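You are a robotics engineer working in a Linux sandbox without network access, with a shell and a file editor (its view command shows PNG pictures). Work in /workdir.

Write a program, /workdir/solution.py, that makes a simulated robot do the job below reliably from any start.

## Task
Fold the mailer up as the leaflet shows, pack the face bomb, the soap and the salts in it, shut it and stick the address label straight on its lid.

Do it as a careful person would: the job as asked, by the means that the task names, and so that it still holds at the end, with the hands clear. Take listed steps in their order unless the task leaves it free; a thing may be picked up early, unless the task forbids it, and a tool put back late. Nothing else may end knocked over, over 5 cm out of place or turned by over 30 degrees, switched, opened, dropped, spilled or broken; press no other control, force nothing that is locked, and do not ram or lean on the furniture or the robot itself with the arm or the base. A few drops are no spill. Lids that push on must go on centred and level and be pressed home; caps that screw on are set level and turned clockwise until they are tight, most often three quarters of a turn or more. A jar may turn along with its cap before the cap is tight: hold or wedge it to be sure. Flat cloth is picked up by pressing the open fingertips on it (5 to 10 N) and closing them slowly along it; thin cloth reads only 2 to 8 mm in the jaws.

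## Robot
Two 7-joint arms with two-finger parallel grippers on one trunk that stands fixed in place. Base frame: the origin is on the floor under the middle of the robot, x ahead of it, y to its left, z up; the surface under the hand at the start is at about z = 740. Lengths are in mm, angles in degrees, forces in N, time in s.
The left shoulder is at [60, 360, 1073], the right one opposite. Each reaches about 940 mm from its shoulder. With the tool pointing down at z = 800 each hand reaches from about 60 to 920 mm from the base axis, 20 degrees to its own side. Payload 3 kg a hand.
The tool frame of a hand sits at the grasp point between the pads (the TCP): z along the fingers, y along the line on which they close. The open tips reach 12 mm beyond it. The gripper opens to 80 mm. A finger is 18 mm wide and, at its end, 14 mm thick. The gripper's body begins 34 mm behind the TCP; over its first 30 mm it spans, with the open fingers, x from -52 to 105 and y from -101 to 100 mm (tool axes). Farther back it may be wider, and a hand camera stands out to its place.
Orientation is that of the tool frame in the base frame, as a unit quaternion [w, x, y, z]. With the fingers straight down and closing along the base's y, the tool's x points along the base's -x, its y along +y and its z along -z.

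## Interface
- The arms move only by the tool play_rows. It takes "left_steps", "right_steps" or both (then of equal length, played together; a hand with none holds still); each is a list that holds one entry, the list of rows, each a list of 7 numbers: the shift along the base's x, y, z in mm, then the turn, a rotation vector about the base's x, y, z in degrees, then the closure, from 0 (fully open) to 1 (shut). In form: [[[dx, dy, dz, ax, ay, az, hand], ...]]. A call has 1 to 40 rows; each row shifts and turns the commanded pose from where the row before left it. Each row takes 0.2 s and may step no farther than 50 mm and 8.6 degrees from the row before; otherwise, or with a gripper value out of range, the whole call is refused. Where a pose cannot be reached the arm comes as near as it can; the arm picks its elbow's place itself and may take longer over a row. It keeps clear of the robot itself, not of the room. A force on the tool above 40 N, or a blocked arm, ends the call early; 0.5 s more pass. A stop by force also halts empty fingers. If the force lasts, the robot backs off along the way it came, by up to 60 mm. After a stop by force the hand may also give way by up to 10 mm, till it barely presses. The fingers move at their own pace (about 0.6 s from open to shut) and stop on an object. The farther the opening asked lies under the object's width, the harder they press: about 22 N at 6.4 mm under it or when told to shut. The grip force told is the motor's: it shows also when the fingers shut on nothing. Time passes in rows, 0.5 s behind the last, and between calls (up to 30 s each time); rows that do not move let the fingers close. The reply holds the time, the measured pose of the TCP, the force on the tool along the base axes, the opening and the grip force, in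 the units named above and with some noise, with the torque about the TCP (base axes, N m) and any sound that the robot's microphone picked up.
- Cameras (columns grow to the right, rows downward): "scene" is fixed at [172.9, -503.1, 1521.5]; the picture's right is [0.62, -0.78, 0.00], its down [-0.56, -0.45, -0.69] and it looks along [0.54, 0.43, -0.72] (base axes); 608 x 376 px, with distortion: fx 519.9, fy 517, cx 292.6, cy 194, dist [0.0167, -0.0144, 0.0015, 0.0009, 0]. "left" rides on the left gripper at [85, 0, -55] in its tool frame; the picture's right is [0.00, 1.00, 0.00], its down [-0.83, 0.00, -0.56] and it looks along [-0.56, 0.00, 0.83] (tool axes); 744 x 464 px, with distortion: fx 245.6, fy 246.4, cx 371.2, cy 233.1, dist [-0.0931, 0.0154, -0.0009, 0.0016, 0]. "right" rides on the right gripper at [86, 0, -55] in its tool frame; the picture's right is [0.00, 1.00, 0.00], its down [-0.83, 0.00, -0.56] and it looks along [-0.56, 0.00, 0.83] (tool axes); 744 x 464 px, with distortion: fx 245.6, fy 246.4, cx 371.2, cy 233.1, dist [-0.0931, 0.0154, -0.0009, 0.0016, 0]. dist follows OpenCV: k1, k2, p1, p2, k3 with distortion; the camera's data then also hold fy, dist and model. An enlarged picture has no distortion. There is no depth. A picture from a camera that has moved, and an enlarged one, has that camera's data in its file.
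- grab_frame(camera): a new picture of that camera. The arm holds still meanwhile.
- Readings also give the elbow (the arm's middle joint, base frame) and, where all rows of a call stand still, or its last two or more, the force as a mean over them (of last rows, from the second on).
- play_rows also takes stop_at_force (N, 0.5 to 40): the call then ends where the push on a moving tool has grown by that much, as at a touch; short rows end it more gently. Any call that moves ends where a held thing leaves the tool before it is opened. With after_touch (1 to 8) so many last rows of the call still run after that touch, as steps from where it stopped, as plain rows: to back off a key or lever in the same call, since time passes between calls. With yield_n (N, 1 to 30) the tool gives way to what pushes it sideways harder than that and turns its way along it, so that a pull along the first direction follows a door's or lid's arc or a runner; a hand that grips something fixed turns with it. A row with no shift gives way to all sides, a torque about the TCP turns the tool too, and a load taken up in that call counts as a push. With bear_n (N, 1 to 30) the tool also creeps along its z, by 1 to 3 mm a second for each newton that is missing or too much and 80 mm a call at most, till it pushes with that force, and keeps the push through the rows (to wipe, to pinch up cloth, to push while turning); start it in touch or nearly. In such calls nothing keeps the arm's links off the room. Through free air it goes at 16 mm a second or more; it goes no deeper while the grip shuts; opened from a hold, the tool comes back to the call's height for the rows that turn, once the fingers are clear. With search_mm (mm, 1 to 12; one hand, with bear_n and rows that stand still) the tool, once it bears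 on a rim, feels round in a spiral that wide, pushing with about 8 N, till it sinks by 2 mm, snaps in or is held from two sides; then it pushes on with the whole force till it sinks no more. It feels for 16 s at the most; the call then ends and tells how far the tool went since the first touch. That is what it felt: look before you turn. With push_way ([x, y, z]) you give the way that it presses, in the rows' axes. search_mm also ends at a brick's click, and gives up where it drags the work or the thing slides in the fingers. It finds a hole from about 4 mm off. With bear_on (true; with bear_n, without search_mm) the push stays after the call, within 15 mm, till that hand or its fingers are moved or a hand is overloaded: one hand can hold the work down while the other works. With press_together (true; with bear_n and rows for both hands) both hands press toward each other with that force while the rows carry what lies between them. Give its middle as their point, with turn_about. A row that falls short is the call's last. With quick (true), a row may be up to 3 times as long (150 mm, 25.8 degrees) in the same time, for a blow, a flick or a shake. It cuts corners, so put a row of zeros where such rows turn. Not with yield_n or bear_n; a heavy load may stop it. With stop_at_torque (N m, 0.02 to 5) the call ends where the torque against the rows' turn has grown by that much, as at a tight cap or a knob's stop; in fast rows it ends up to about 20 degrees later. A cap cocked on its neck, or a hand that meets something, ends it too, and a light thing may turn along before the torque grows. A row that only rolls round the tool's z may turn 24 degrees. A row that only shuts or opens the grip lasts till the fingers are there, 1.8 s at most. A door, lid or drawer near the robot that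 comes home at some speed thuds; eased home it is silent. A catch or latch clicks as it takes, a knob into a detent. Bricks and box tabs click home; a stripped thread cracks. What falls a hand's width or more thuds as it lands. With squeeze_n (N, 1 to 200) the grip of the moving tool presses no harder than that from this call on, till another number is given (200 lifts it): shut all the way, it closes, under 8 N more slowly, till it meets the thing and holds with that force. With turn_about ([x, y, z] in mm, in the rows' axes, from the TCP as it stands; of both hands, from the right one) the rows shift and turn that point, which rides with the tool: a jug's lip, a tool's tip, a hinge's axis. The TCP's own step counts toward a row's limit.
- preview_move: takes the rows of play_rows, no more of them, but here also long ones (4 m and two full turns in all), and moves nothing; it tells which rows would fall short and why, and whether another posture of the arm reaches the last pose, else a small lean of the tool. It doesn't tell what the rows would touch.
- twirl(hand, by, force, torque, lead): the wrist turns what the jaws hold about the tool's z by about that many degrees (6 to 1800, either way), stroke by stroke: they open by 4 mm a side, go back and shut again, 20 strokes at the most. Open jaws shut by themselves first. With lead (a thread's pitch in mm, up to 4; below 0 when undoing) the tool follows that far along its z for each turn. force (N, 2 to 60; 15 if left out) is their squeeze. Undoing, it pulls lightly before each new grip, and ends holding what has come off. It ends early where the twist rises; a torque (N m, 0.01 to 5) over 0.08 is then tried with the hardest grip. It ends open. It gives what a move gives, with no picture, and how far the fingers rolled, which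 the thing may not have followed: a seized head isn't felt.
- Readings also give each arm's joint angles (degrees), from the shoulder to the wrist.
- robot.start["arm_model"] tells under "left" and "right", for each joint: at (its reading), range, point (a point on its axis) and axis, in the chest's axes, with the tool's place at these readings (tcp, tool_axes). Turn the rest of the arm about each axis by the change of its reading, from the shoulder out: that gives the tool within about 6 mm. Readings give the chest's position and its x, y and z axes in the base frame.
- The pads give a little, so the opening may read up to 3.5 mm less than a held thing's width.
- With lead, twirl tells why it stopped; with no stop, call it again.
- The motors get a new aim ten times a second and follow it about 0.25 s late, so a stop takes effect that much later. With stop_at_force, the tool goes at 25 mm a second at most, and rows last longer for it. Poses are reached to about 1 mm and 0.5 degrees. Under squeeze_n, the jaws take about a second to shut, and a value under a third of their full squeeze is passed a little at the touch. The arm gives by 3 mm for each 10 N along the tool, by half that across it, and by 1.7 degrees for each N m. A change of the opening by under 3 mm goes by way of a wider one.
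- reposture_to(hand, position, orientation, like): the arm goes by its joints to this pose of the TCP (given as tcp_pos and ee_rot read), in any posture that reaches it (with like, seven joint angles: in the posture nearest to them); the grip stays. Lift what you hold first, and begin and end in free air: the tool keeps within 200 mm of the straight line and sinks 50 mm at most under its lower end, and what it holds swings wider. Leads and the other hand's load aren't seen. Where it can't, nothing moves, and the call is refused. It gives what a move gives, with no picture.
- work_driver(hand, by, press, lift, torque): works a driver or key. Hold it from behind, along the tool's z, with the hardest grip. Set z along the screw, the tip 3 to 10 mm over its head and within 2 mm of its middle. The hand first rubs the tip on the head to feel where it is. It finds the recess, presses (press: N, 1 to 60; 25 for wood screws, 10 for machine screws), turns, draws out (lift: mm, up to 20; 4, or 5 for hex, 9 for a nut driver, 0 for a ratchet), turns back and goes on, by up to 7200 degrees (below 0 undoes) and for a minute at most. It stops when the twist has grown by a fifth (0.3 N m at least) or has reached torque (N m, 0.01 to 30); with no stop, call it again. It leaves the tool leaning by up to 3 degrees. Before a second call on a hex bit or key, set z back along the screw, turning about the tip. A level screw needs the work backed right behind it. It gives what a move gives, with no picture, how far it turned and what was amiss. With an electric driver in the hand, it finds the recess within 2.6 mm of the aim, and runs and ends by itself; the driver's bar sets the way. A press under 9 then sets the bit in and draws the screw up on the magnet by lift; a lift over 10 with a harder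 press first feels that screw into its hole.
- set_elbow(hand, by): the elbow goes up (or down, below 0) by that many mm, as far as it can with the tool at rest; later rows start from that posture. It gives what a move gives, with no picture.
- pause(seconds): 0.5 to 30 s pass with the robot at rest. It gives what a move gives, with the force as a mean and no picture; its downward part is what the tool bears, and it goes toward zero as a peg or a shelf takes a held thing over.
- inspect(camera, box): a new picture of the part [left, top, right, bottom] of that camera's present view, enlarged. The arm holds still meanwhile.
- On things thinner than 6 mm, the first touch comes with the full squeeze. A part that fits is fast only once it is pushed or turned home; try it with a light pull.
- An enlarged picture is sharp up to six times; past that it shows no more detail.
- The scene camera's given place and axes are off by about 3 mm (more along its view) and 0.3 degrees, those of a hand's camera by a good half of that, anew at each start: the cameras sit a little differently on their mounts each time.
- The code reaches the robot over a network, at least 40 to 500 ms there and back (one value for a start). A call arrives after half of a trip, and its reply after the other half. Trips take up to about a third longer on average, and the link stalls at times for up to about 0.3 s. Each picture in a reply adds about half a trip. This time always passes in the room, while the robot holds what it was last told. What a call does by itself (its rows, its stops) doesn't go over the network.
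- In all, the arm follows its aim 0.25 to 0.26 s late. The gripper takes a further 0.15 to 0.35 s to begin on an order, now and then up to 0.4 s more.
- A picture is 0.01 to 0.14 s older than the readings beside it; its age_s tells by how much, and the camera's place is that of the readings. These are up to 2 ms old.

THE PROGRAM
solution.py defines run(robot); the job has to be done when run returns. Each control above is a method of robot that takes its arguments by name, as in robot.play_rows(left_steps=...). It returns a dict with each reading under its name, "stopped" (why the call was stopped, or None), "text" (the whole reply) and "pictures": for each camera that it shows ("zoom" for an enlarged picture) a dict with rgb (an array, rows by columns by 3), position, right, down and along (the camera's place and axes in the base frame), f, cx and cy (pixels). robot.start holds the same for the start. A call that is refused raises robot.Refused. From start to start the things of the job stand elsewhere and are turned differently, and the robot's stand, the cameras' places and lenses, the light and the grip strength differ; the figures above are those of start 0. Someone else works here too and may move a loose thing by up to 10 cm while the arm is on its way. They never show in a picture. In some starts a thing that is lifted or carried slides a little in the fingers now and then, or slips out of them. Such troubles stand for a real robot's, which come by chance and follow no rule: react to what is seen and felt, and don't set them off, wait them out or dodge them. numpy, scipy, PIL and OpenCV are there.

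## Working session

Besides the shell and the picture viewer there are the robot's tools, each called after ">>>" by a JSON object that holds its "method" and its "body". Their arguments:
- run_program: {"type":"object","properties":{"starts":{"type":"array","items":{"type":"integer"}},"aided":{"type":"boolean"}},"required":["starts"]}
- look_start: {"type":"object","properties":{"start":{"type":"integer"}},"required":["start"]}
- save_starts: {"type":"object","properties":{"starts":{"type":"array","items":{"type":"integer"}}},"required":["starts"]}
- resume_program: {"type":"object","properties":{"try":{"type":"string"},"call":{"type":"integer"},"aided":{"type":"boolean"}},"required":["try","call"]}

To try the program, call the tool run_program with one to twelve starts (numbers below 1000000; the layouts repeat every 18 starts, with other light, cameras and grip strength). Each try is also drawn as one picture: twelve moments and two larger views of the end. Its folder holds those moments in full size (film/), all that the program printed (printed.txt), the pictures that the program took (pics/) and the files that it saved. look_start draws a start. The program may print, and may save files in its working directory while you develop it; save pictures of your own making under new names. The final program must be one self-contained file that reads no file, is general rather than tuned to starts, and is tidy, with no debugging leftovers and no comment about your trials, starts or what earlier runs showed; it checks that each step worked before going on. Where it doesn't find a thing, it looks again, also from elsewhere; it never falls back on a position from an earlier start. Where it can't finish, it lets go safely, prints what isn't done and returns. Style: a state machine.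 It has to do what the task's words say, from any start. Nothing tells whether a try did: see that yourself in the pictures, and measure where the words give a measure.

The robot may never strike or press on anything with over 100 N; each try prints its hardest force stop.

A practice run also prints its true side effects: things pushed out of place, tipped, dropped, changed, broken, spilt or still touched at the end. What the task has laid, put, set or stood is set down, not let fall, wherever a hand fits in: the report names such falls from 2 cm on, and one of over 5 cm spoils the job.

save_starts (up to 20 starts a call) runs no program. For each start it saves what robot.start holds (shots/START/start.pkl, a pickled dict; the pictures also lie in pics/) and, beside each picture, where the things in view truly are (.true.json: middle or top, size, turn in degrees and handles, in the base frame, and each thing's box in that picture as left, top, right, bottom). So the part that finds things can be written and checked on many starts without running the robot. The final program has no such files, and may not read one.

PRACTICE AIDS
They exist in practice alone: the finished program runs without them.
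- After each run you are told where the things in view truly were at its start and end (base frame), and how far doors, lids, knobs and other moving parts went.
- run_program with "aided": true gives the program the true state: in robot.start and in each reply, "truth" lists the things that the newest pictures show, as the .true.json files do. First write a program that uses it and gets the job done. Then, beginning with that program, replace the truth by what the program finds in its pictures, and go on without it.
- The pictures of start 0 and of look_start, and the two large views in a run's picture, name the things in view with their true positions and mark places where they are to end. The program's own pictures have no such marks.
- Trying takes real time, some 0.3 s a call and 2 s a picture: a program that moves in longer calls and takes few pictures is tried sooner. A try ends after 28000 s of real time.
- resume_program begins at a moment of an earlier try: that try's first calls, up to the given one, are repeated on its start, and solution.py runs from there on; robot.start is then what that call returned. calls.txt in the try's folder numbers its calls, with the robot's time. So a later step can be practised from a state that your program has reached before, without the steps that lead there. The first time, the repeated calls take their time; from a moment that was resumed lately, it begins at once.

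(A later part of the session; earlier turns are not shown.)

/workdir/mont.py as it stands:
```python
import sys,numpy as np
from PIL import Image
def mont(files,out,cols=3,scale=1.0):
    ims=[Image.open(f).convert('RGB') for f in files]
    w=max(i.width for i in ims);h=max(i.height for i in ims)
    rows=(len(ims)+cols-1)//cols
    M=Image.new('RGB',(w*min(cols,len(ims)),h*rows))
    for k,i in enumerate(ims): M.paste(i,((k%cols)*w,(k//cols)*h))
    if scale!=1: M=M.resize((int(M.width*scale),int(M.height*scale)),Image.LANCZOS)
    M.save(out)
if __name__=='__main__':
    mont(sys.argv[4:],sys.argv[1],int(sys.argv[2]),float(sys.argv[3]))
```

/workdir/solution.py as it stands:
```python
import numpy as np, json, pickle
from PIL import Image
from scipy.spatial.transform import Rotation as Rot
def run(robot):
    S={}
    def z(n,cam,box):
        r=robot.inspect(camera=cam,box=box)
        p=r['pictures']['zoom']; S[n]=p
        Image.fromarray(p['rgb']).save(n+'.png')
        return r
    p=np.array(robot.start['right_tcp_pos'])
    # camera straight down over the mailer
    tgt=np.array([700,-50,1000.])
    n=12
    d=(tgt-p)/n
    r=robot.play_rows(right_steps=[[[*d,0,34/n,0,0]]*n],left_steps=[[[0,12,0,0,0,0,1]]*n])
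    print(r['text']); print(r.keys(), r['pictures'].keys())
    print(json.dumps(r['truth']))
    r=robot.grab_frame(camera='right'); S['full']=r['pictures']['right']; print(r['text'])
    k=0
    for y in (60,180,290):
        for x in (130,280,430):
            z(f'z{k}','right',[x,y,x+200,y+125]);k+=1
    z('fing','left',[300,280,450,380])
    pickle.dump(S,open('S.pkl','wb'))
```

View /workdir/pics/m.png

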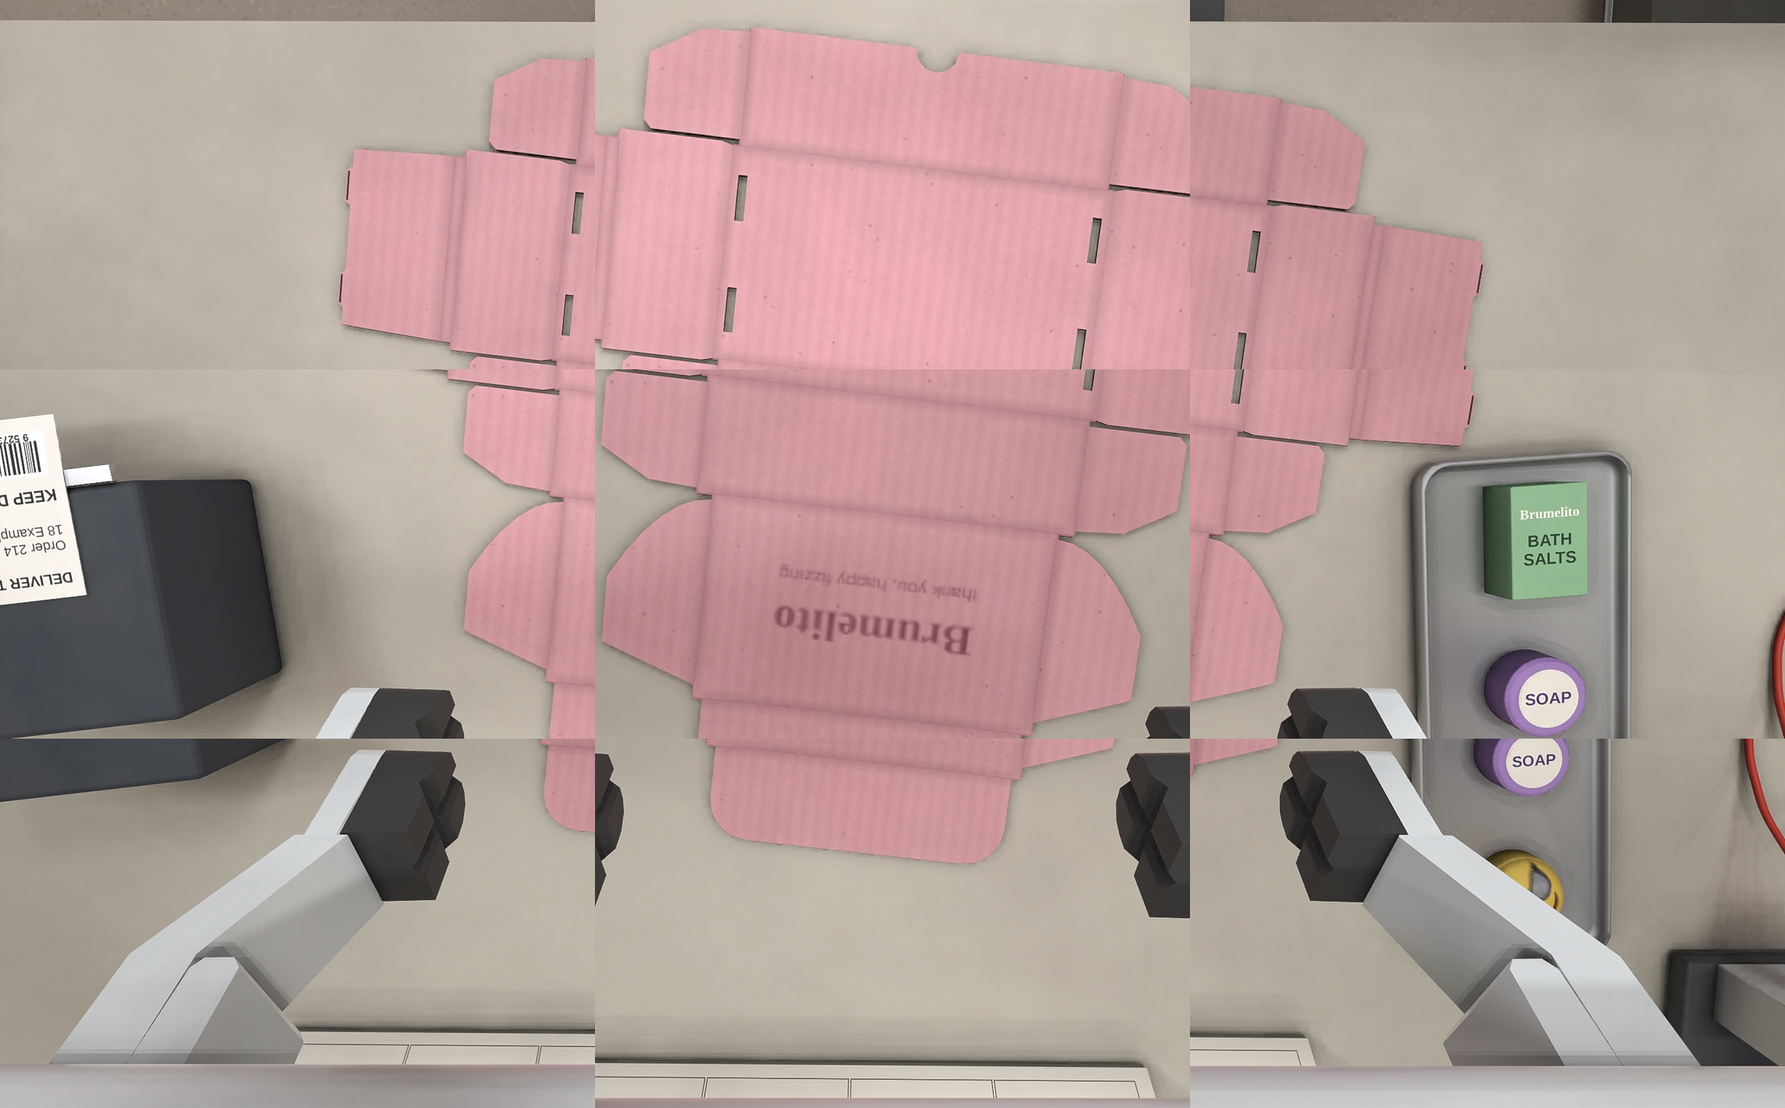

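View /workdir/runs/004_start0/film.png

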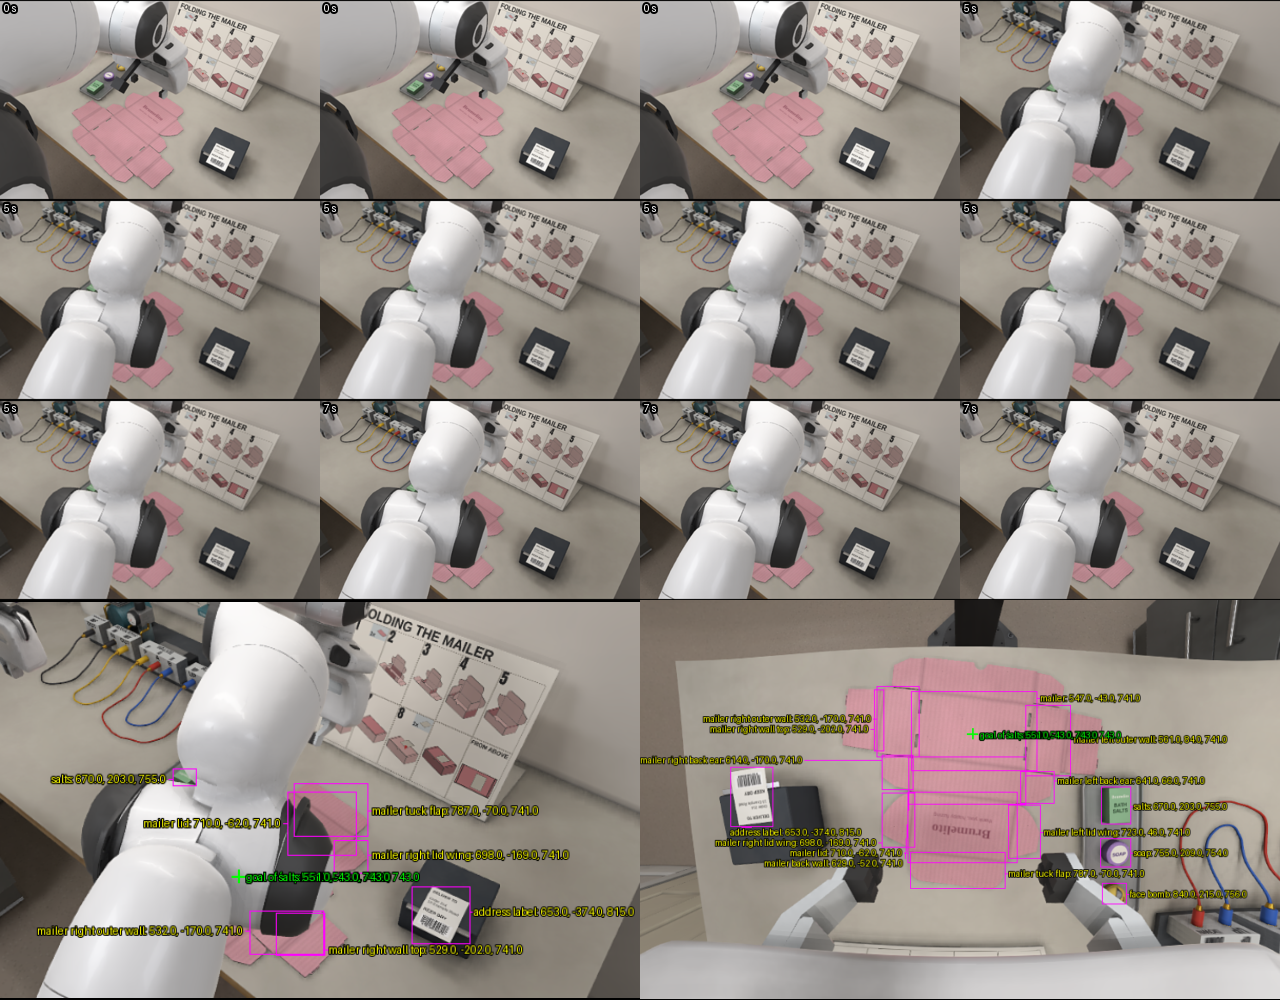

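View /workdir/pics/ortho.png

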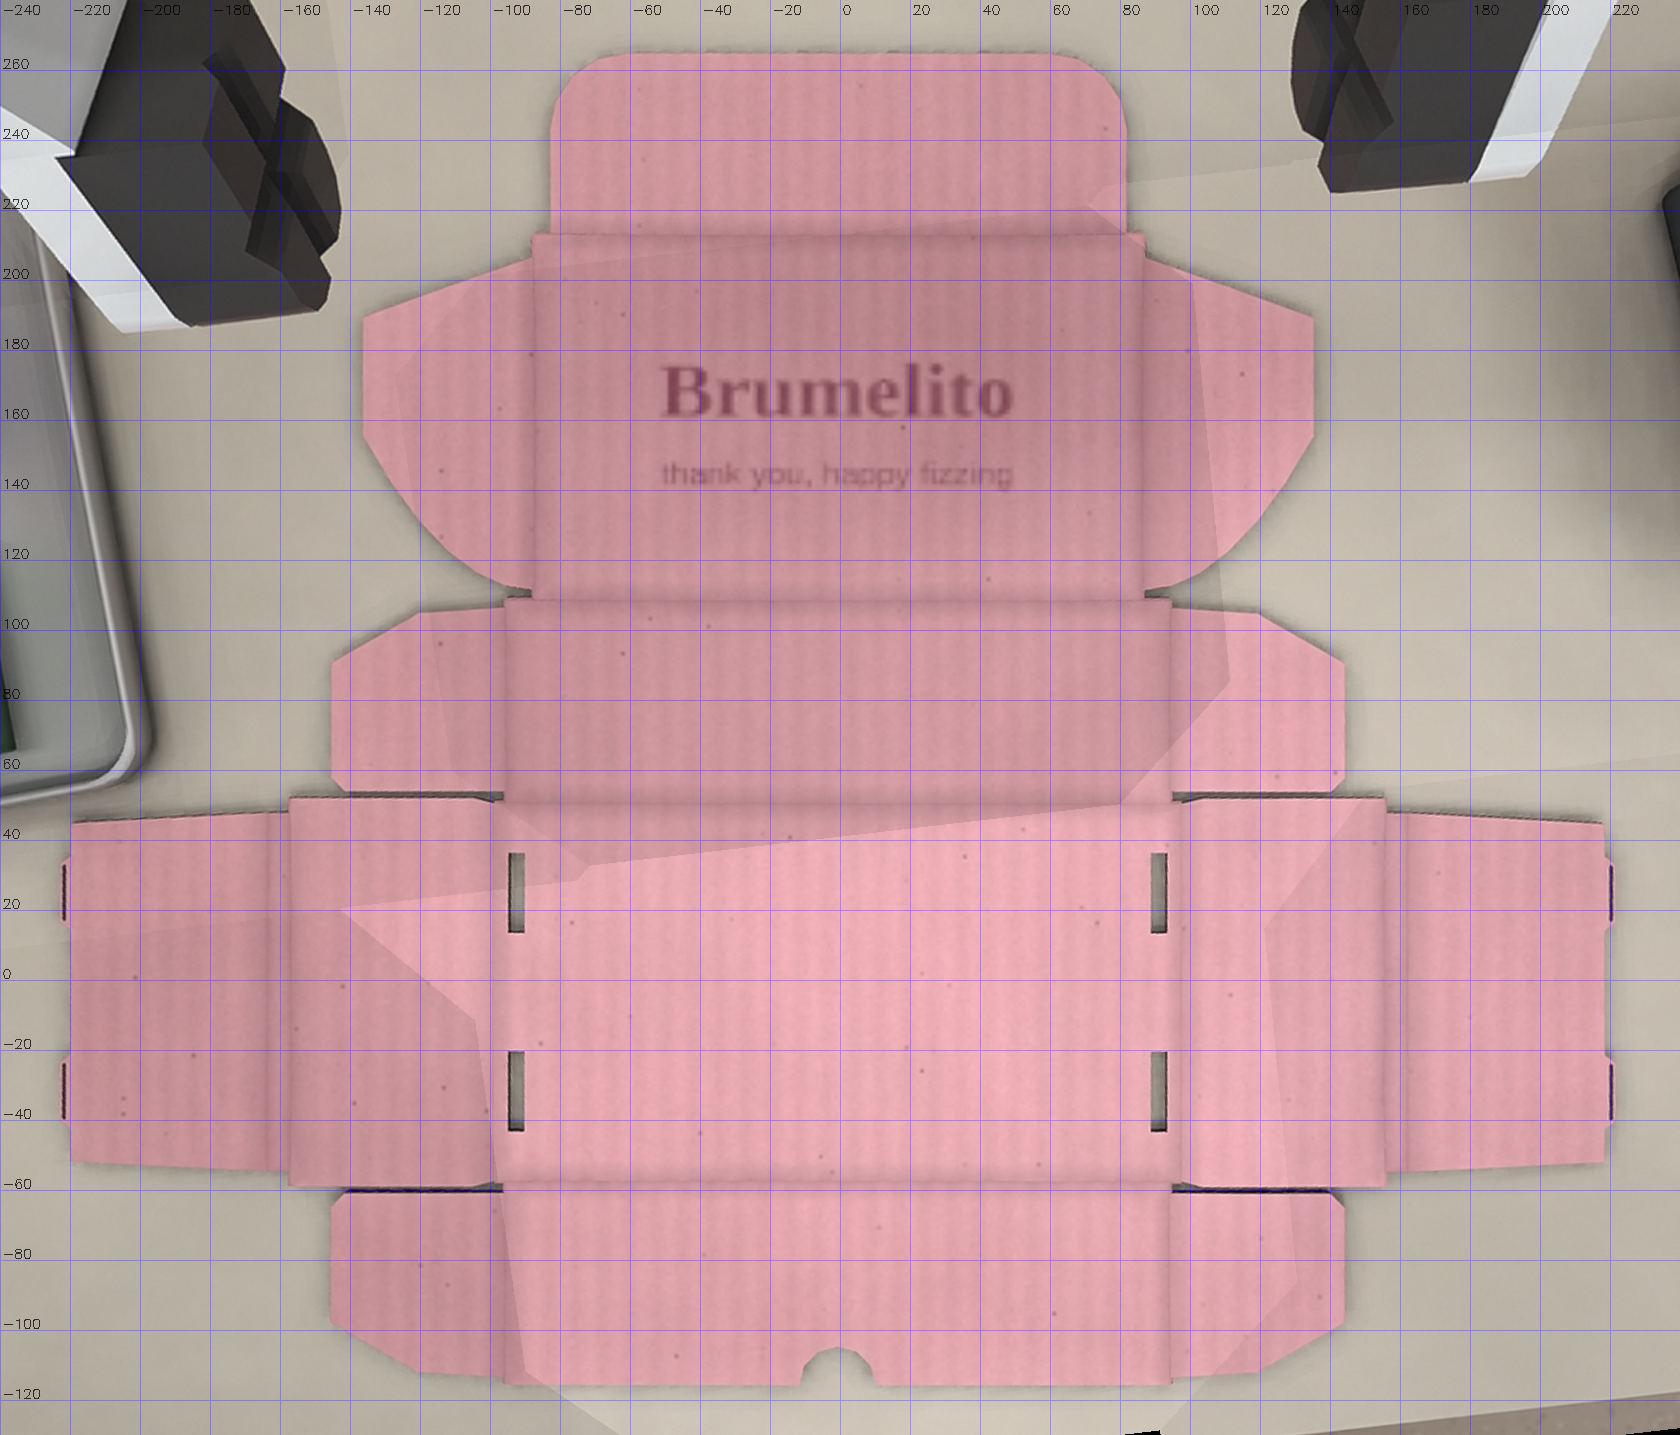

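```bash
mkdir -p /workdir/dev && cd /workdir/dev
cat > lib0.py <<'E'
import numpy as np, json, pickle, cv2
from PIL import Image
from scipy.spatial.transform import Rotation as Rot
np.set_printoptions(precision=1,suppress=True,linewidth=170)
HANDS=('left','right')
DOWN=np.diag([-1.,1,-1])
def rot(ax,deg):
    a={'x':(1,0,0),'y':(0,1,0),'z':(0,0,1)}[ax] if isinstance(ax,str) else ax
    a=np.array(a,float); return Rot.from_rotvec(a/np.linalg.norm(a)*np.radians(deg)).as_matrix()
def q2R(q): return Rot.from_quat([q[1],q[2],q[3],q[0]]).as_matrix()
def R2q(R):
    q=Rot.from_matrix(R).as_quat(); return [float(q[3]),float(q[0]),float(q[1]),float(q[2])]
def V(*a): return np.array(a,float)
class Rig:
    def __init__(s,robot):
        s.robot=robot; s.r=robot.start; s.log=[]; s.S={}; s.n=0
        s.cmd={}
        for h in HANDS: s.cmd[h]=[s.p(h),s.R(h),s.r[h+'_width']]
    def p(s,h): return np.array(s.r[h+'_tcp_pos'],float)
    def R(s,h): return q2R(s.r[h+'_ee_rot'])
    def F(s,h): return np.array(s.r[h+'_force'],float)
    def sync(s,h): s.cmd[h][0]=s.p(h); s.cmd[h][1]=s.R(h)
    def take(s,r):
        s.n+=1
        if 'left_tcp_pos' in r: s.r=r
        elif 'truth' in r: s.r['truth']=r['truth']
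        s.log.append({k:v for k,v in r.items() if k!='pictures'})
        if r.get('stopped'): print('   STOP',s.n,r['stopped'])
        for l in r['text'].split('\n'):
            k=l.split(':')[0]
            if not any(k.endswith(e) for e in ('clock','tcp_pos','ee_rot','_force','_torque','_width','joint angles','_elbow','z of','position','axes','pictures')) and l!='taken' and not l.startswith('stopped'): print('   >',s.n,l[:200])
        return r
    def rows(s,h,way,v,w):
        p,R,g=s.cmd[h]; out=[]
        for t in way:
            p2=p if t[0] is None else np.array(t[0],float); R2=R if len(t)<2 or t[1] is None else t[1]; g2=g if len(t)<3 or t[2] is None else t[2]
            rv=np.degrees(Rot.from_matrix(R2@R.T).as_rotvec())
            n=t[3] if len(t)>3 else max(1,int(np.ceil(max(np.linalg.norm(p2-p)/(v*.2),np.linalg.norm(rv)/(w*.2)))))
            for i in range(n): out.append([*map(float,(p2-p)/n),*map(float,rv/n),float(np.clip(1-g2/80,0,1))])
            p,R,g=p2,R2,g2
        s.cmd[h]=[p,R,g]; return out
    def go(s,left=None,right=None,v=200,w=42,**kw):
        rows={h:s.rows(h,way,v,w) for h,way in (('left',left),('right',right)) if way}
        n=max(map(len,rows.values()))
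        for h in rows: rows[h]+=[[0,0,0,0,0,0,rows[h][-1][6]]]*(n-len(rows[h]))
        for i in range(0,n,40):
            r=s.take(s.robot.play_rows(**{h+'_steps':[rows[h][i:i+40]] for h in rows},**kw))
            if r['stopped']:
                for h in rows: s.sync(h)
                return False
        return True
    def repost(s,h,p,R,like=None):
        kw={} if like is None else {'like':list(map(float,like))}
        s.take(s.robot.reposture_to(hand=h,position=list(map(float,p)),orientation=R2q(R),**kw)); s.sync(h)
    def pause(s,t): s.take(s.robot.pause(seconds=t))
    def grab(s,cam,name=None):
        r=s.take(s.robot.grab_frame(camera=cam)); p=r['pictures'][cam]
        if name: s.S[name]=dict(p,read=s.log[-1],last={k:v for k,v in s.r.items() if k!='pictures'}); Image.fromarray(p['rgb']).save(name+'.png')
        return p
    def zoom(s,cam,box,name=None):
        r=s.take(s.robot.inspect(camera=cam,box=[int(b) for b in box])); p=r['pictures']['zoom']
        if name: s.S[name]=dict(p,read=s.log[-1],last={k:v for k,v in s.r.items() if k!='pictures'}); Image.fromarray(p['rgb']).save(name+'.png')
        return p
    def T(s): return {t['name']:t for t in s.r.get('truth',[])}
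    def show(s,tag=''):
        T=s.T(); m=T.get('mailer',{})
        ang=' '.join(''.join(w[0] for w in n.split()[1:]).upper()+'=%.0f'%t['now'] for n,t in sorted(T.items()) if 'now' in t and n.startswith('mailer') and abs(t['now'])>.5)
        print(f"[{s.n}] {tag} t={s.r['clock']} L{s.p('left')}{s.F('left')} R{s.p('right')}{s.F('right')} M{m.get('centre')} {m.get('yaw')} {m.get('tilt')} | {ang}")
    def save(s): pickle.dump({'log':s.log,'S':s.S},open('S.pkl','wb'))
def run(robot):
    g=Rig(robot)
    try: main(g)
    finally: g.save(); print('.'*300)
E
cat > mk <<'E'
#!/bin/sh
cd /workdir/dev; cat "$@" > ../solution.py
E
chmod +x mk
cat > e1.py <<'E'
def main(g):
    g.go(right=[(V(605,-20,1120),DOWN,80)],left=[(V(480,330,1000),None,30)])
    R0=rot('x',-90)@DOWN
    print(R0)
    g.repost('left',V(520,0,900),R0); print(g.r['left_joint angles'],g.p('left'))
    g.grab('right','a'); g.zoom('right',[300,0,520,137],'az'); g.zoom('right',[365,45,445,95],'azz')
    g.go(left=[(None,R0@rot('z',90),30)]); print(g.r['left_joint angles'],g.p('left'))
    g.grab('right','b'); g.zoom('right',[290,0,560,168],'bz'); g.zoom('right',[350,30,470,105],'bzz')
    g.go(left=[(None,None,0)]);g.zoom('right',[365,45,445,95],'czz')
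    g.go(left=[(V(560,-10,1000),rot('x',-50)@R0@rot('z',90),30)]); print(g.r['left_joint angles'],g.p('left'))
    g.grab('right','d'); g.zoom('right',[290,80,470,192],'dz')
    print(g.log[-1].keys())
E
./mk lib0.py e1.py
```

```text
(no output)
```

>>> {"method": "run_program", "body": {"starts": [0], "aided": true}}

```text
start 0: the program ran to its end; ended at 14 s after 14 calls; force stops 0; side effects: none; picture: runs/005_start0/film.png
truly, at the start (base frame, mm): mailer middle [547.0, -43.0, 741.0], turned -97.0 degrees; face bomb middle [840.0, 215.0, 756.0], turned 36.0 degrees; mailer inside top [551.0, -43.0, 743.0], turned -97.0 degrees; soap middle [755.0, 209.0, 754.0], turned 94.0 degrees; salts middle [670.0, 203.0, 755.0], turned 94.0 degrees; address label middle [653.0, -374.0, 815.0], turned -83.0 degrees; mailer left inner wall middle [568.0, 147.0, 741.0], turned to 0.0 degrees (shut 90.0, open 0.0); mailer right outer wall middle [532.0, -170.0, 741.0], turned to -0.0 degrees (shut 90.0, open 0.0); mailer right wall top middle [529.0, -202.0, 741.0], turned to 0.0 degrees (shut 90.0, open 0.0); mailer right back ear middle [614.0, -170.0, 741.0], turned to 0.0 degrees (shut 90.0, open 0.0); mailer left front ear middle [479.0, 84.0, 741.0], turned to -0.0 degrees (shut 90.0, open 0.0); mailer right inner wall middle [525.0, -233.0, 741.0], turned to 0.0 degrees (shut 90.0, open 0.0); mailer left wall top middle [565.0, 116.0, 741.0], turned to 0.0 degrees (shut 90.0, open 0.0); mailer left outer wall middle [561.0, 84.0, 741.0], turned to -0.0 degrees (shut 90.0, open 0.0); mailer right front ear middle [452.0, -152.0, 741.0], turned to -0.0 degrees (shut 90.0, open 0.0); mailer right lid wing middle [698.0, -169.0, 741.0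], turned to 0.0 degrees (shut 90.0, open 0.0)
truly, at the end (base frame, mm): mailer middle [547.0, -43.0, 741.0], turned -97.0 degrees; face bomb middle [840.0, 215.0, 756.0], turned 36.0 degrees; mailer inside top [551.0, -43.0, 743.0], turned -97.0 degrees; soap middle [755.0, 209.0, 754.0], turned 94.0 degrees; salts middle [670.0, 203.0, 755.0], turned 94.0 degrees; address label middle [653.0, -374.0, 815.0], turned -83.0 degrees; mailer back wall middle [629.0, -52.0, 741.0], turned to -0.0 degrees (shut 90.0, open 0.0); mailer left outer wall middle [561.0, 84.0, 741.0], turned to -0.0 degrees (shut 90.0, open 0.0); mailer front wall middle [464.0, -34.0, 741.0], turned to 0.0 degrees (shut 90.0, open 0.0); mailer left back ear middle [641.0, 66.0, 741.0], turned to 0.0 degrees (shut 90.0, open 0.0); mailer left front ear middle [479.0, 84.0, 741.0], turned to -0.0 degrees (shut 90.0, open 0.0); mailer left wall top middle [565.0, 116.0, 741.0], turned to 0.0 degrees (shut 90.0, open 0.0); mailer left inner wall middle [568.0, 147.0, 741.0], turned to 0.0 degrees (shut 90.0, open 0.0); mailer lid middle [710.0, -62.0, 741.0], turned to -0.0 degrees (shut 90.0, open 0.0); mailer right outer wall middle [532.0, -170.0, 741.0], turned to -0.0 degrees (shut 90.0, open 0.0); mailer right back ear middle [614.0, -170.0, 741.0], turned to 0.0 degrees (shut 90.0, open 0.0)
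truly, parts that move: mailer left inner wall turns from 90 (shut) to 0 (open) degrees: 0 at the start, 0 to 0 on the way, 0 at the end; mailer right outer wall turns from 90 (shut) to 0 (open) degrees: -0 at the start, -0 to -0 on the way, -0 at the end; mailer right wall top turns from 90 (shut) to 0 (open) degrees: 0 at the start, 0 to 0 on the way, 0 at the end; mailer right back ear turns from 90 (shut) to 0 (open) degrees: 0 at the start, 0 to 0 on the way, 0 at the end; mailer left front ear turns from 90 (shut) to 0 (open) degrees: -0 at the start, -0 to -0 on the way, -0 at the end; mailer right inner wall turns from 90 (shut) to 0 (open) degrees: 0 at the start, 0 to 0 on the way, 0 at the end; mailer left wall top turns from 90 (shut) to 0 (open) degrees: 0 at the start, 0 to 0 on the way, 0 at the end; mailer left outer wall turns from 90 (shut) to 0 (open) degrees: -0 at the start, -0 to -0 on the way, -0 at the end
[[-1.  0.  0.]
 [ 0.  0. -1.]
 [ 0. -1. -0.]]
[-25.0, 42.5, 46.9, 126.0, 91.8, 57.7, -71.9] [520.8  -0.  900.4]
   > 4 2.86 times; it has an f, cx and cy of its own
   > 5 8.02 times; it has an f, cx and cy of its own
[-23.7, 42.0, 45.2, 125.9, 92.6, 59.7, -162.3] [520.    0.1 899.8]
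   > 8 2.34 times; it has an f, cx and cy of its own
   > 9 5.29 times; it has an f, cx and cy of its own
   > 10 left_mean force: [0.09, -0.02, 0.05]
   > 10 right_mean force: [0.29, 0.09, 0.09]
   > 11 8.02 times; it has an f, cx and cy of its own
[-26.7, 69.1, 51.6, 109.6, 88.6, 93.5, -166.0] [559.3 -10.2 997.8]
   > 14 3.88 times; it has an f, cx and cy of its own
dict_keys(['stopped', 'text', '3.88 times; it has an f, cx and cy of its own', 'truth'])
............................................................................................................................................................................................................................................................................................................
```

```bash
cd /workdir; cat > last <<'E'
#!/bin/bash
# last [cols scale names...]: print the newest run's output and build a montage of its pictures
d=$(ls -d /workdir/runs/* | sort -V | tail -1); echo $d; grep -v '^\.\.\.\.' $d/printed.txt | cut -c1-260 | tail -${N:-80}
if [ $# -gt 2 ]; then c=$1; s=$2; shift; shift; cd $d; python3 /workdir/mont.py /workdir/pics/m.png $c $s $(for n in "$@"; do ls $n.png; done); fi
E
chmod +x last; ./last 3 0.8 a az azz b bz bzz czz d dz
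```

```text
/workdir/runs/005_start0
[[-1.  0.  0.]
 [ 0.  0. -1.]
 [ 0. -1. -0.]]
[-25.0, 42.5, 46.9, 126.0, 91.8, 57.7, -71.9] [520.8  -0.  900.4]
   > 4 2.86 times; it has an f, cx and cy of its own
   > 5 8.02 times; it has an f, cx and cy of its own
[-23.7, 42.0, 45.2, 125.9, 92.6, 59.7, -162.3] [520.    0.1 899.8]
   > 8 2.34 times; it has an f, cx and cy of its own
   > 9 5.29 times; it has an f, cx and cy of its own
   > 10 left_mean force: [0.09, -0.02, 0.05]
   > 10 right_mean force: [0.29, 0.09, 0.09]
   > 11 8.02 times; it has an f, cx and cy of its own
[-26.7, 69.1, 51.6, 109.6, 88.6, 93.5, -166.0] [559.3 -10.2 997.8]
   > 14 3.88 times; it has an f, cx and cy of its own
dict_keys(['stopped', 'text', '3.88 times; it has an f, cx and cy of its own', 'truth'])
```

View /workdir/pics/m.png

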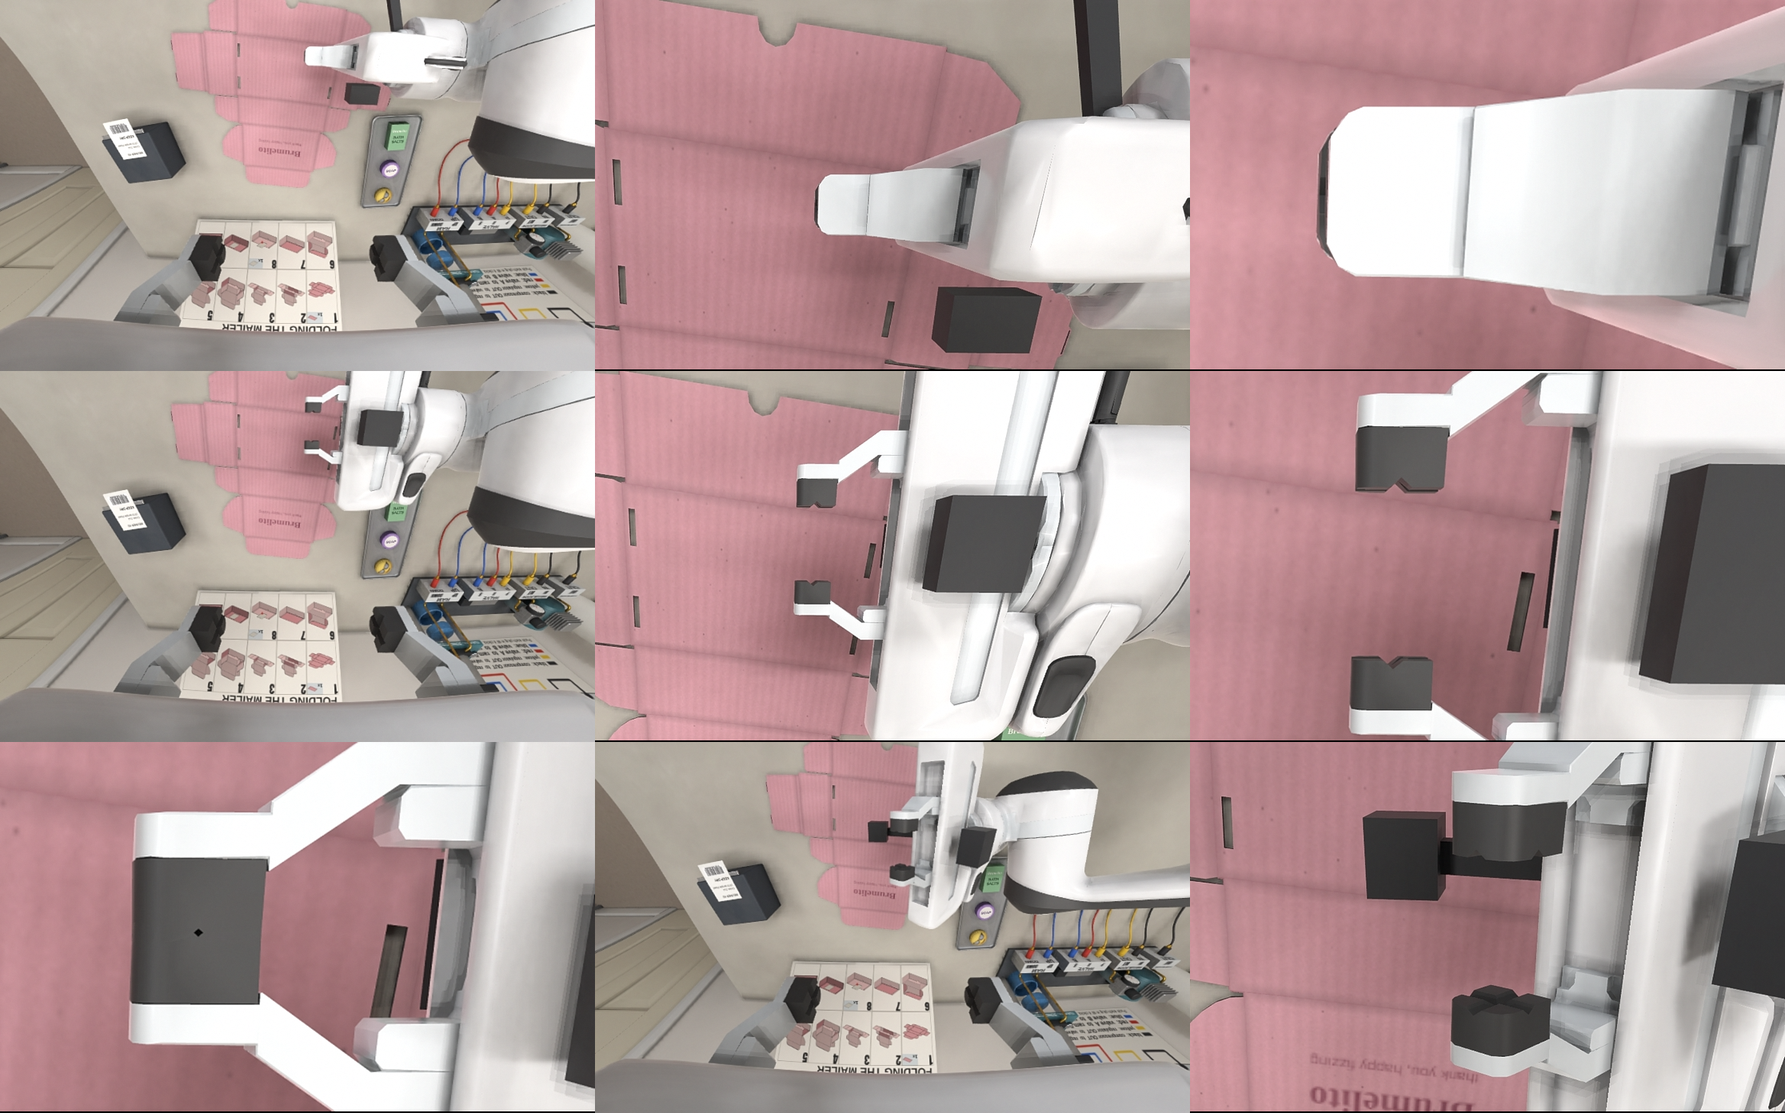

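```bash
cd /workdir/dev && sed -i "s/'position','axes','pictures'))/'position','axes','pictures','its own','mean force'))/" lib0.py && python3 - <<'E'
s=open('lib0.py').read()
s=s.replace("finally: g.save(); print('.'*300)","""finally:
        g.save(); open('out.txt','w').write(BUF.getvalue())""")
s=s.replace("HANDS=('left','right')","""HANDS=('left','right')
import io,builtins
BUF=io.StringIO()
def print(*a,**k): builtins.print(*a,file=BUF,**k)
class Frame:
    def __init__(s,x,y,yaw,z=740.):
        s.c=np.array([x,y,z],float); s.yaw=yaw; s.R=Rot.from_euler('z',yaw,degrees=True).as_matrix()
    def P(s,u,v,z): return s.c+s.R@np.array([u,v,z],float)
    def O(s,head,lu=0,lv=0):
        # camera side points to heading (deg from +u); the wrist leans toward +u by lu and +v by lv
        return s.R@Rot.from_rotvec(np.radians([-lv,lu,0])).as_matrix()@rot('z',head)@np.diag([1.,-1,-1])
    def loc(s,p): return s.R.T@(np.array(p)-s.c)
def true_frame(g):
    T=g.T(); m=T['mailer']; return Frame(m['centre'][0],m['centre'][1],m['yaw'])""")
s=s.replace("def F(s,h): return np.array(s.r[h+'_force'],float)","def F(s,h): return np.array(s.r.get(h+'_mean force',s.r[h+'_force']),float)")
open('lib0.py','w').write(s)
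E
sed -i 's#\$d/printed.txt#<(cat $d/out.txt $d/printed.txt 2>/dev/null)#' ../last
cat > e2.py <<'E'
def main(g):
    M=Frame(587.3,-70.4,-88.5)
    L=M.O(180,-20); R=M.O(0,15,-3)
    g.go(left=[(M.P(-60,0,100),L,0),(M.P(-60,0,22),L,0)],right=[(M.P(60,-80,100),R,80),(M.P(60,-80,22),R,80)]); g.show('above')
    g.grab('scene','s0');print(list(g.T()))
    g.go(left=[(M.P(-60,0,5),)],v=10,stop_at_force=3); g.show('touch L')
    g.pause(.5); g.show()
    g.go(left=[(g.cmd['left'][0]-V(0,0,4),)],v=10); g.show('press')
    g.go(left=[(None,None,None,3)]); g.show('zero rows')
    g.go(left=[(None,None,None,3)]); g.show('zero rows')
    g.go(right=[(M.P(60,-80,5),)],v=5,stop_at_force=2); g.show('touch R')
    g.pause(.5); g.show()
    z=g.p('right')[2]-740+0.5
    g.go(right=[(M.P(60,-80,z),),(None,None,None,3)]); g.show('off')
    g.grab('right','r0');print(list(g.T()))
    for v in (-75,-73,-72,-71,-70):
        g.go(right=[(M.P(60,v,z),),(None,None,None,3)],v=10); g.show('v%d'%v)
        if abs(g.F('right')[0])>4: break
    r=-(v-40)-54
    for a in (3,6,10,15,20,30,40):
        t=np.radians(a)
        g.go(right=[(M.P(60,-54-r*np.cos(t)+40,z+r*np.sin(t)),),(None,None,None,3)],v=15); g.show('a%d'%a)
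    g.grab('right','r1');g.show()
    g.grab('left','l1');g.show();print(list(g.T()))
    g.grab('scene','s1');g.show()
E
./mk lib0.py e2.py
```

```text
(no output)
```

>>> {"method": "run_program", "body": {"starts": [2], "aided": true}}

```text
start 2: the program ran to its end; ended at 34 s after 26 calls; force stops 0; side effects: order box is still touched; picture: runs/006_start2/film.png
truly, at the start (base frame, mm): mailer middle [587.0, -70.0, 741.0], turned -89.0 degrees; face bomb middle [751.0, 298.0, 756.0], turned 121.0 degrees; mailer inside top [591.0, -70.0, 743.0], turned -89.0 degrees; soap middle [749.0, 213.0, 754.0], turned 179.0 degrees; salts middle [747.0, 128.0, 755.0], turned 179.0 degrees; address label middle [622.0, -423.0, 815.0], turned -57.0 degrees; label feeder middle [658.0, -400.0, 777.0], turned -57.0 degrees; mailer right inner wall middle [592.0, -262.0, 741.0], turned to 0.0 degrees (shut 90.0, open 0.0); mailer right wall top middle [591.0, -230.0, 741.0], turned to 0.0 degrees (shut 90.0, open 0.0); mailer right outer wall middle [590.0, -198.0, 741.0], turned to -0.0 degrees (shut 90.0, open 0.0); mailer left inner wall middle [582.0, 121.0, 741.0], turned to 0.0 degrees (shut 90.0, open 0.0); mailer right front ear middle [509.0, -191.0, 741.0], turned to -0.0 degrees (shut 90.0, open 0.0); mailer left wall top middle [583.0, 89.0, 741.0], turned to 0.0 degrees (shut 90.0, open 0.0); mailer right back ear middle [672.0, -187.0, 741.0], turned to 0.0 degrees (shut 90.0, open 0.0); mailer left outer wall middle [584.0, 57.0, 741.0], turned to -0.0 degrees (shut 90.0, open 0.0); mailer left front ear middle [502.0, 46.0, 741.0], turned to -0.0 degrees (shut 90.0, open 0.0)
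truly, at the end (base frame, mm): mailer middle [591.0, -71.0, 741.0], turned -88.0 degrees; face bomb middle [751.0, 298.0, 756.0], turned 121.0 degrees; mailer inside top [595.0, -71.0, 743.0], turned -88.0 degrees; soap middle [749.0, 213.0, 754.0], turned 179.0 degrees; salts middle [747.0, 128.0, 755.0], turned 179.0 degrees; mailer left outer wall middle [586.0, 56.0, 742.0], turned to 0.0 degrees (shut 90.0, open 0.0); mailer front wall middle [508.0, -74.0, 742.0], turned to 0.0 degrees (shut 90.0, open 0.0); mailer right front ear middle [514.0, -193.0, 742.0], turned to 0.0 degrees (shut 90.0, open 0.0); mailer left front ear middle [505.0, 44.0, 742.0], turned to 0.0 degrees (shut 90.0, open 0.0); mailer left wall top middle [585.0, 89.0, 742.0], turned to -0.0 degrees (shut 90.0, open 0.0); mailer left back ear middle [668.0, 51.0, 742.0], turned to 0.0 degrees (shut 90.0, open 0.0); mailer right outer wall middle [596.0, -199.0, 742.0], turned to 0.0 degrees (shut 90.0, open 0.0); mailer back wall middle [674.0, -68.0, 741.0], turned to 0.0 degrees (shut 90.0, open 0.0); mailer right wall top middle [597.0, -231.0, 742.0], turned to -0.0 degrees (shut 90.0, open 0.0); mailer left inner wall middle [584.0, 120.0, 742.0], turned to -0.0 degrees (shut 90.0, open 0.0); mailer right inner wall middle [598.0, -263.0, 742.0], turned to -0.0 degrees (shut 90.0, open 0.0)
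truly, parts that move: mailer right inner wall turns from 90 (shut) to 0 (open) degrees: 0 at the start, 0 to 0 on the way, -0 at the end; mailer right wall top turns from 90 (shut) to 0 (open) degrees: 0 at the start, 0 to 0 on the way, -0 at the end; mailer right outer wall turns from 90 (shut) to 0 (open) degrees: -0 at the start, -0 to -0 on the way, 0 at the end; mailer left inner wall turns from 90 (shut) to 0 (open) degrees: 0 at the start, 0 to 0 on the way, -0 at the end; mailer right front ear turns from 90 (shut) to 0 (open) degrees: -0 at the start, -0 to -0 on the way, 0 at the end; mailer left wall top turns from 90 (shut) to 0 (open) degrees: 0 at the start, 0 to 0 on the way, -0 at the end; mailer right back ear turns from 90 (shut) to 0 (open) degrees: 0 at the start, 0 to 0 on the way, 0 at the end; mailer left outer wall turns from 90 (shut) to 0 (open) degrees: -0 at the start, -0 to -0 on the way, 0 at the end
```

```bash
cd /workdir; ./last 2 0.8 r0 r1 l1 s1
```

```text
/workdir/runs/006_start2
[1] above t=3.5 L[587.3 -10.7 762.3][-0.7 -0.8 -0.4] R[ 508.3 -134.   760.7][-0.3 -0.8  0.3] M[587.0, -70.0, 741.0] -89.0 0 | 
['mailer', 'face bomb', 'mailer inside', 'soap', 'salts', 'address label', 'mailer right front ear', 'mailer front wall', 'mailer left outer wall', 'mailer left back ear', 'mailer left wall top', 'mailer back wall', 'mailer left front ear', 'mailer right outer
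   STOP 3 stopped in row 5 (left hand): the force on the tool changed by as much as was asked; the commanded pose now lies on the row's line, as far along as the tool got
[3] touch L t=5.3 L[586.2 -10.7 757.7][-0.1 -0.3  0.3] R[ 508.3 -134.2  760.9][0.5 0.2 0.4] M[587.0, -71.0, 741.0] -89.0 0 | 
[4]  t=6.4 L[586.3 -10.7 757.7][-0.2  0.2  0.5] R[ 508.3 -134.2  760.9][-0.2  0.  -0.1] M[587.0, -71.0, 741.0] -89.0 0 | 
[5] press t=7.4 L[586.4 -10.8 757.5][-3.4  1.6  7.5] R[ 508.1 -134.1  761. ][0.  0.1 0.2] M[587.0, -71.0, 741.0] -89.0 0 | 
[6] zero rows t=8.5 L[586.4 -10.9 757.5][-2.9  1.1  8.2] R[ 508.1 -134.1  761. ][-0.1  0.1  0.1] M[587.0, -71.0, 741.0] -89.0 0 | 
[7] zero rows t=9.7 L[586.4 -10.9 757.5][-2.7  1.4  8.4] R[ 508.1 -134.1  761. ][-0.1 -0.1 -0.1] M[587.0, -71.0, 741.0] -89.0 0 | 
   STOP 8 stopped in row 6 (right hand): the force on the tool changed by as much as was asked; the commanded pose now lies on the row's line, as far along as the tool got
[8] touch R t=11.5 L[586.4 -10.7 757.7][0.1 0.  1.7] R[ 507.6 -134.2  757.1][-0.1 -0.2 -0.1] M[588.0, -71.0, 741.0] -89.0 0 | 
[9]  t=12.6 L[586.5 -10.8 757.7][0.  0.2 0.7] R[ 507.7 -134.2  757.1][0.2 0.4 0.3] M[588.0, -71.0, 741.0] -89.0 0 | 
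[10] off t=14.1 L[586.5 -10.8 757.7][-0.1  0.2  0.3] R[ 510.1 -132.9  757.2][-0.1  0.1  0.1] M[588.0, -71.0, 741.0] -89.0 0 | 
['mailer', 'face bomb', 'mailer inside', 'soap', 'salts', 'mailer right front ear', 'mailer front wall', 'mailer left outer wall', 'mailer left wall top', 'mailer left back ear', 'mailer left front ear', 'mailer back wall', 'mailer right outer wall', 'mailer r
[12] v-75 t=16.2 L[586.4 -10.8 757.7][-0.1  0.   0.7] R[ 514.9 -132.7  757.7][-0.   0.1 -0.2] M[588.0, -71.0, 741.0] -89.0 0 | 
[13] v-73 t=17.6 L[586.5 -10.8 757.7][0.2 0.2 0.7] R[ 517.3 -132.4  757.7][-0.7  0.3 -0.2] M[588.0, -71.0, 741.0] -88.0 0 | 
[14] v-72 t=18.9 L[586.4 -10.8 757.7][-0.1  0.3  0.8] R[ 517.9 -132.4  757.5][0.  0.1 0.2] M[589.0, -71.0, 741.0] -88.0 0 | 
[15] v-71 t=20.3 L[586.5 -10.8 757.7][ 0.1 -0.2  0.8] R[ 519.1 -132.7  757.4][ 0.2  0.3 -0.1] M[590.0, -71.0, 741.0] -88.0 0 | 
[16] v-70 t=21.7 L[586.5 -10.9 757.7][-0.   0.1  0.7] R[ 520.  -132.2  757.3][-0.1  0.3  0. ] M[591.0, -71.0, 741.0] -88.0 0 | 
[17] a3 t=23.0 L[586.4 -10.8 757.7][-0.   0.   0.5] R[ 520.3 -132.   759.8][-0.1 -0.  -0.1] M[591.0, -71.0, 741.0] -88.0 0 | 
[18] a6 t=24.4 L[586.5 -10.8 757.7][-0.2 -0.1  0.6] R[ 520.3 -132.1  762.8][-0.3  0.1 -0. ] M[591.0, -71.0, 741.0] -88.0 0 | 
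[19] a10 t=26.0 L[586.4 -10.8 757.7][-0.2  0.1  0.6] R[ 520.6 -132.7  766.5][-0.1  0.1  0.1] M[591.0, -71.0, 741.0] -88.0 0 | 
[20] a15 t=27.6 L[586.5 -10.8 757.7][-0.3  0.2  0.6] R[ 522.3 -133.   771.8][-0.1 -0.1  0.2] M[591.0, -71.0, 741.0] -88.0 0 | 
[21] a20 t=29.1 L[586.5 -10.8 757.7][0.  0.1 0.7] R[ 523.1 -132.3  776.2][ 0.1 -0.   0.2] M[591.0, -71.0, 741.0] -88.0 0 | 
[22] a30 t=31.1 L[586.5 -10.8 757.7][-0.2  0.2  0.5] R[ 527.2 -132.1  785.6][ 0.1  0.2 -0. ] M[591.0, -71.0, 741.0] -88.0 0 | 
[23] a40 t=33.1 L[586.4 -10.8 757.7][-0.6  0.1  0.6] R[ 532.4 -132.3  793.4][-0.1  0.  -0.1] M[591.0, -71.0, 741.0] -88.0 0 | 
[24]  t=33.1 L[586.4 -10.8 757.7][-0.6  0.1  0.6] R[ 532.4 -132.3  793.4][-0.1  0.  -0.1] M[591.0, -71.0, 741.0] -88.0 0 | 
[25]  t=33.1 L[586.4 -10.8 757.7][-0.6  0.1  0.6] R[ 532.4 -132.3  793.4][-0.1  0.  -0.1] M[591.0, -71.0, 741.0] -88.0 0 | 
['mailer', 'face bomb', 'mailer inside', 'soap', 'salts', 'mailer left outer wall', 'mailer front wall', 'mailer right front ear', 'mailer left front ear', 'mailer left wall top', 'mailer left back ear', 'mailer right outer wall', 'mailer back wall', 'mailer r
[26]  t=33.1 L[586.4 -10.8 757.7][-0.6  0.1  0.6] R[ 532.4 -132.3  793.4][-0.1  0.  -0.1] M[591.0, -71.0, 741.0] -88.0 0 | 
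```

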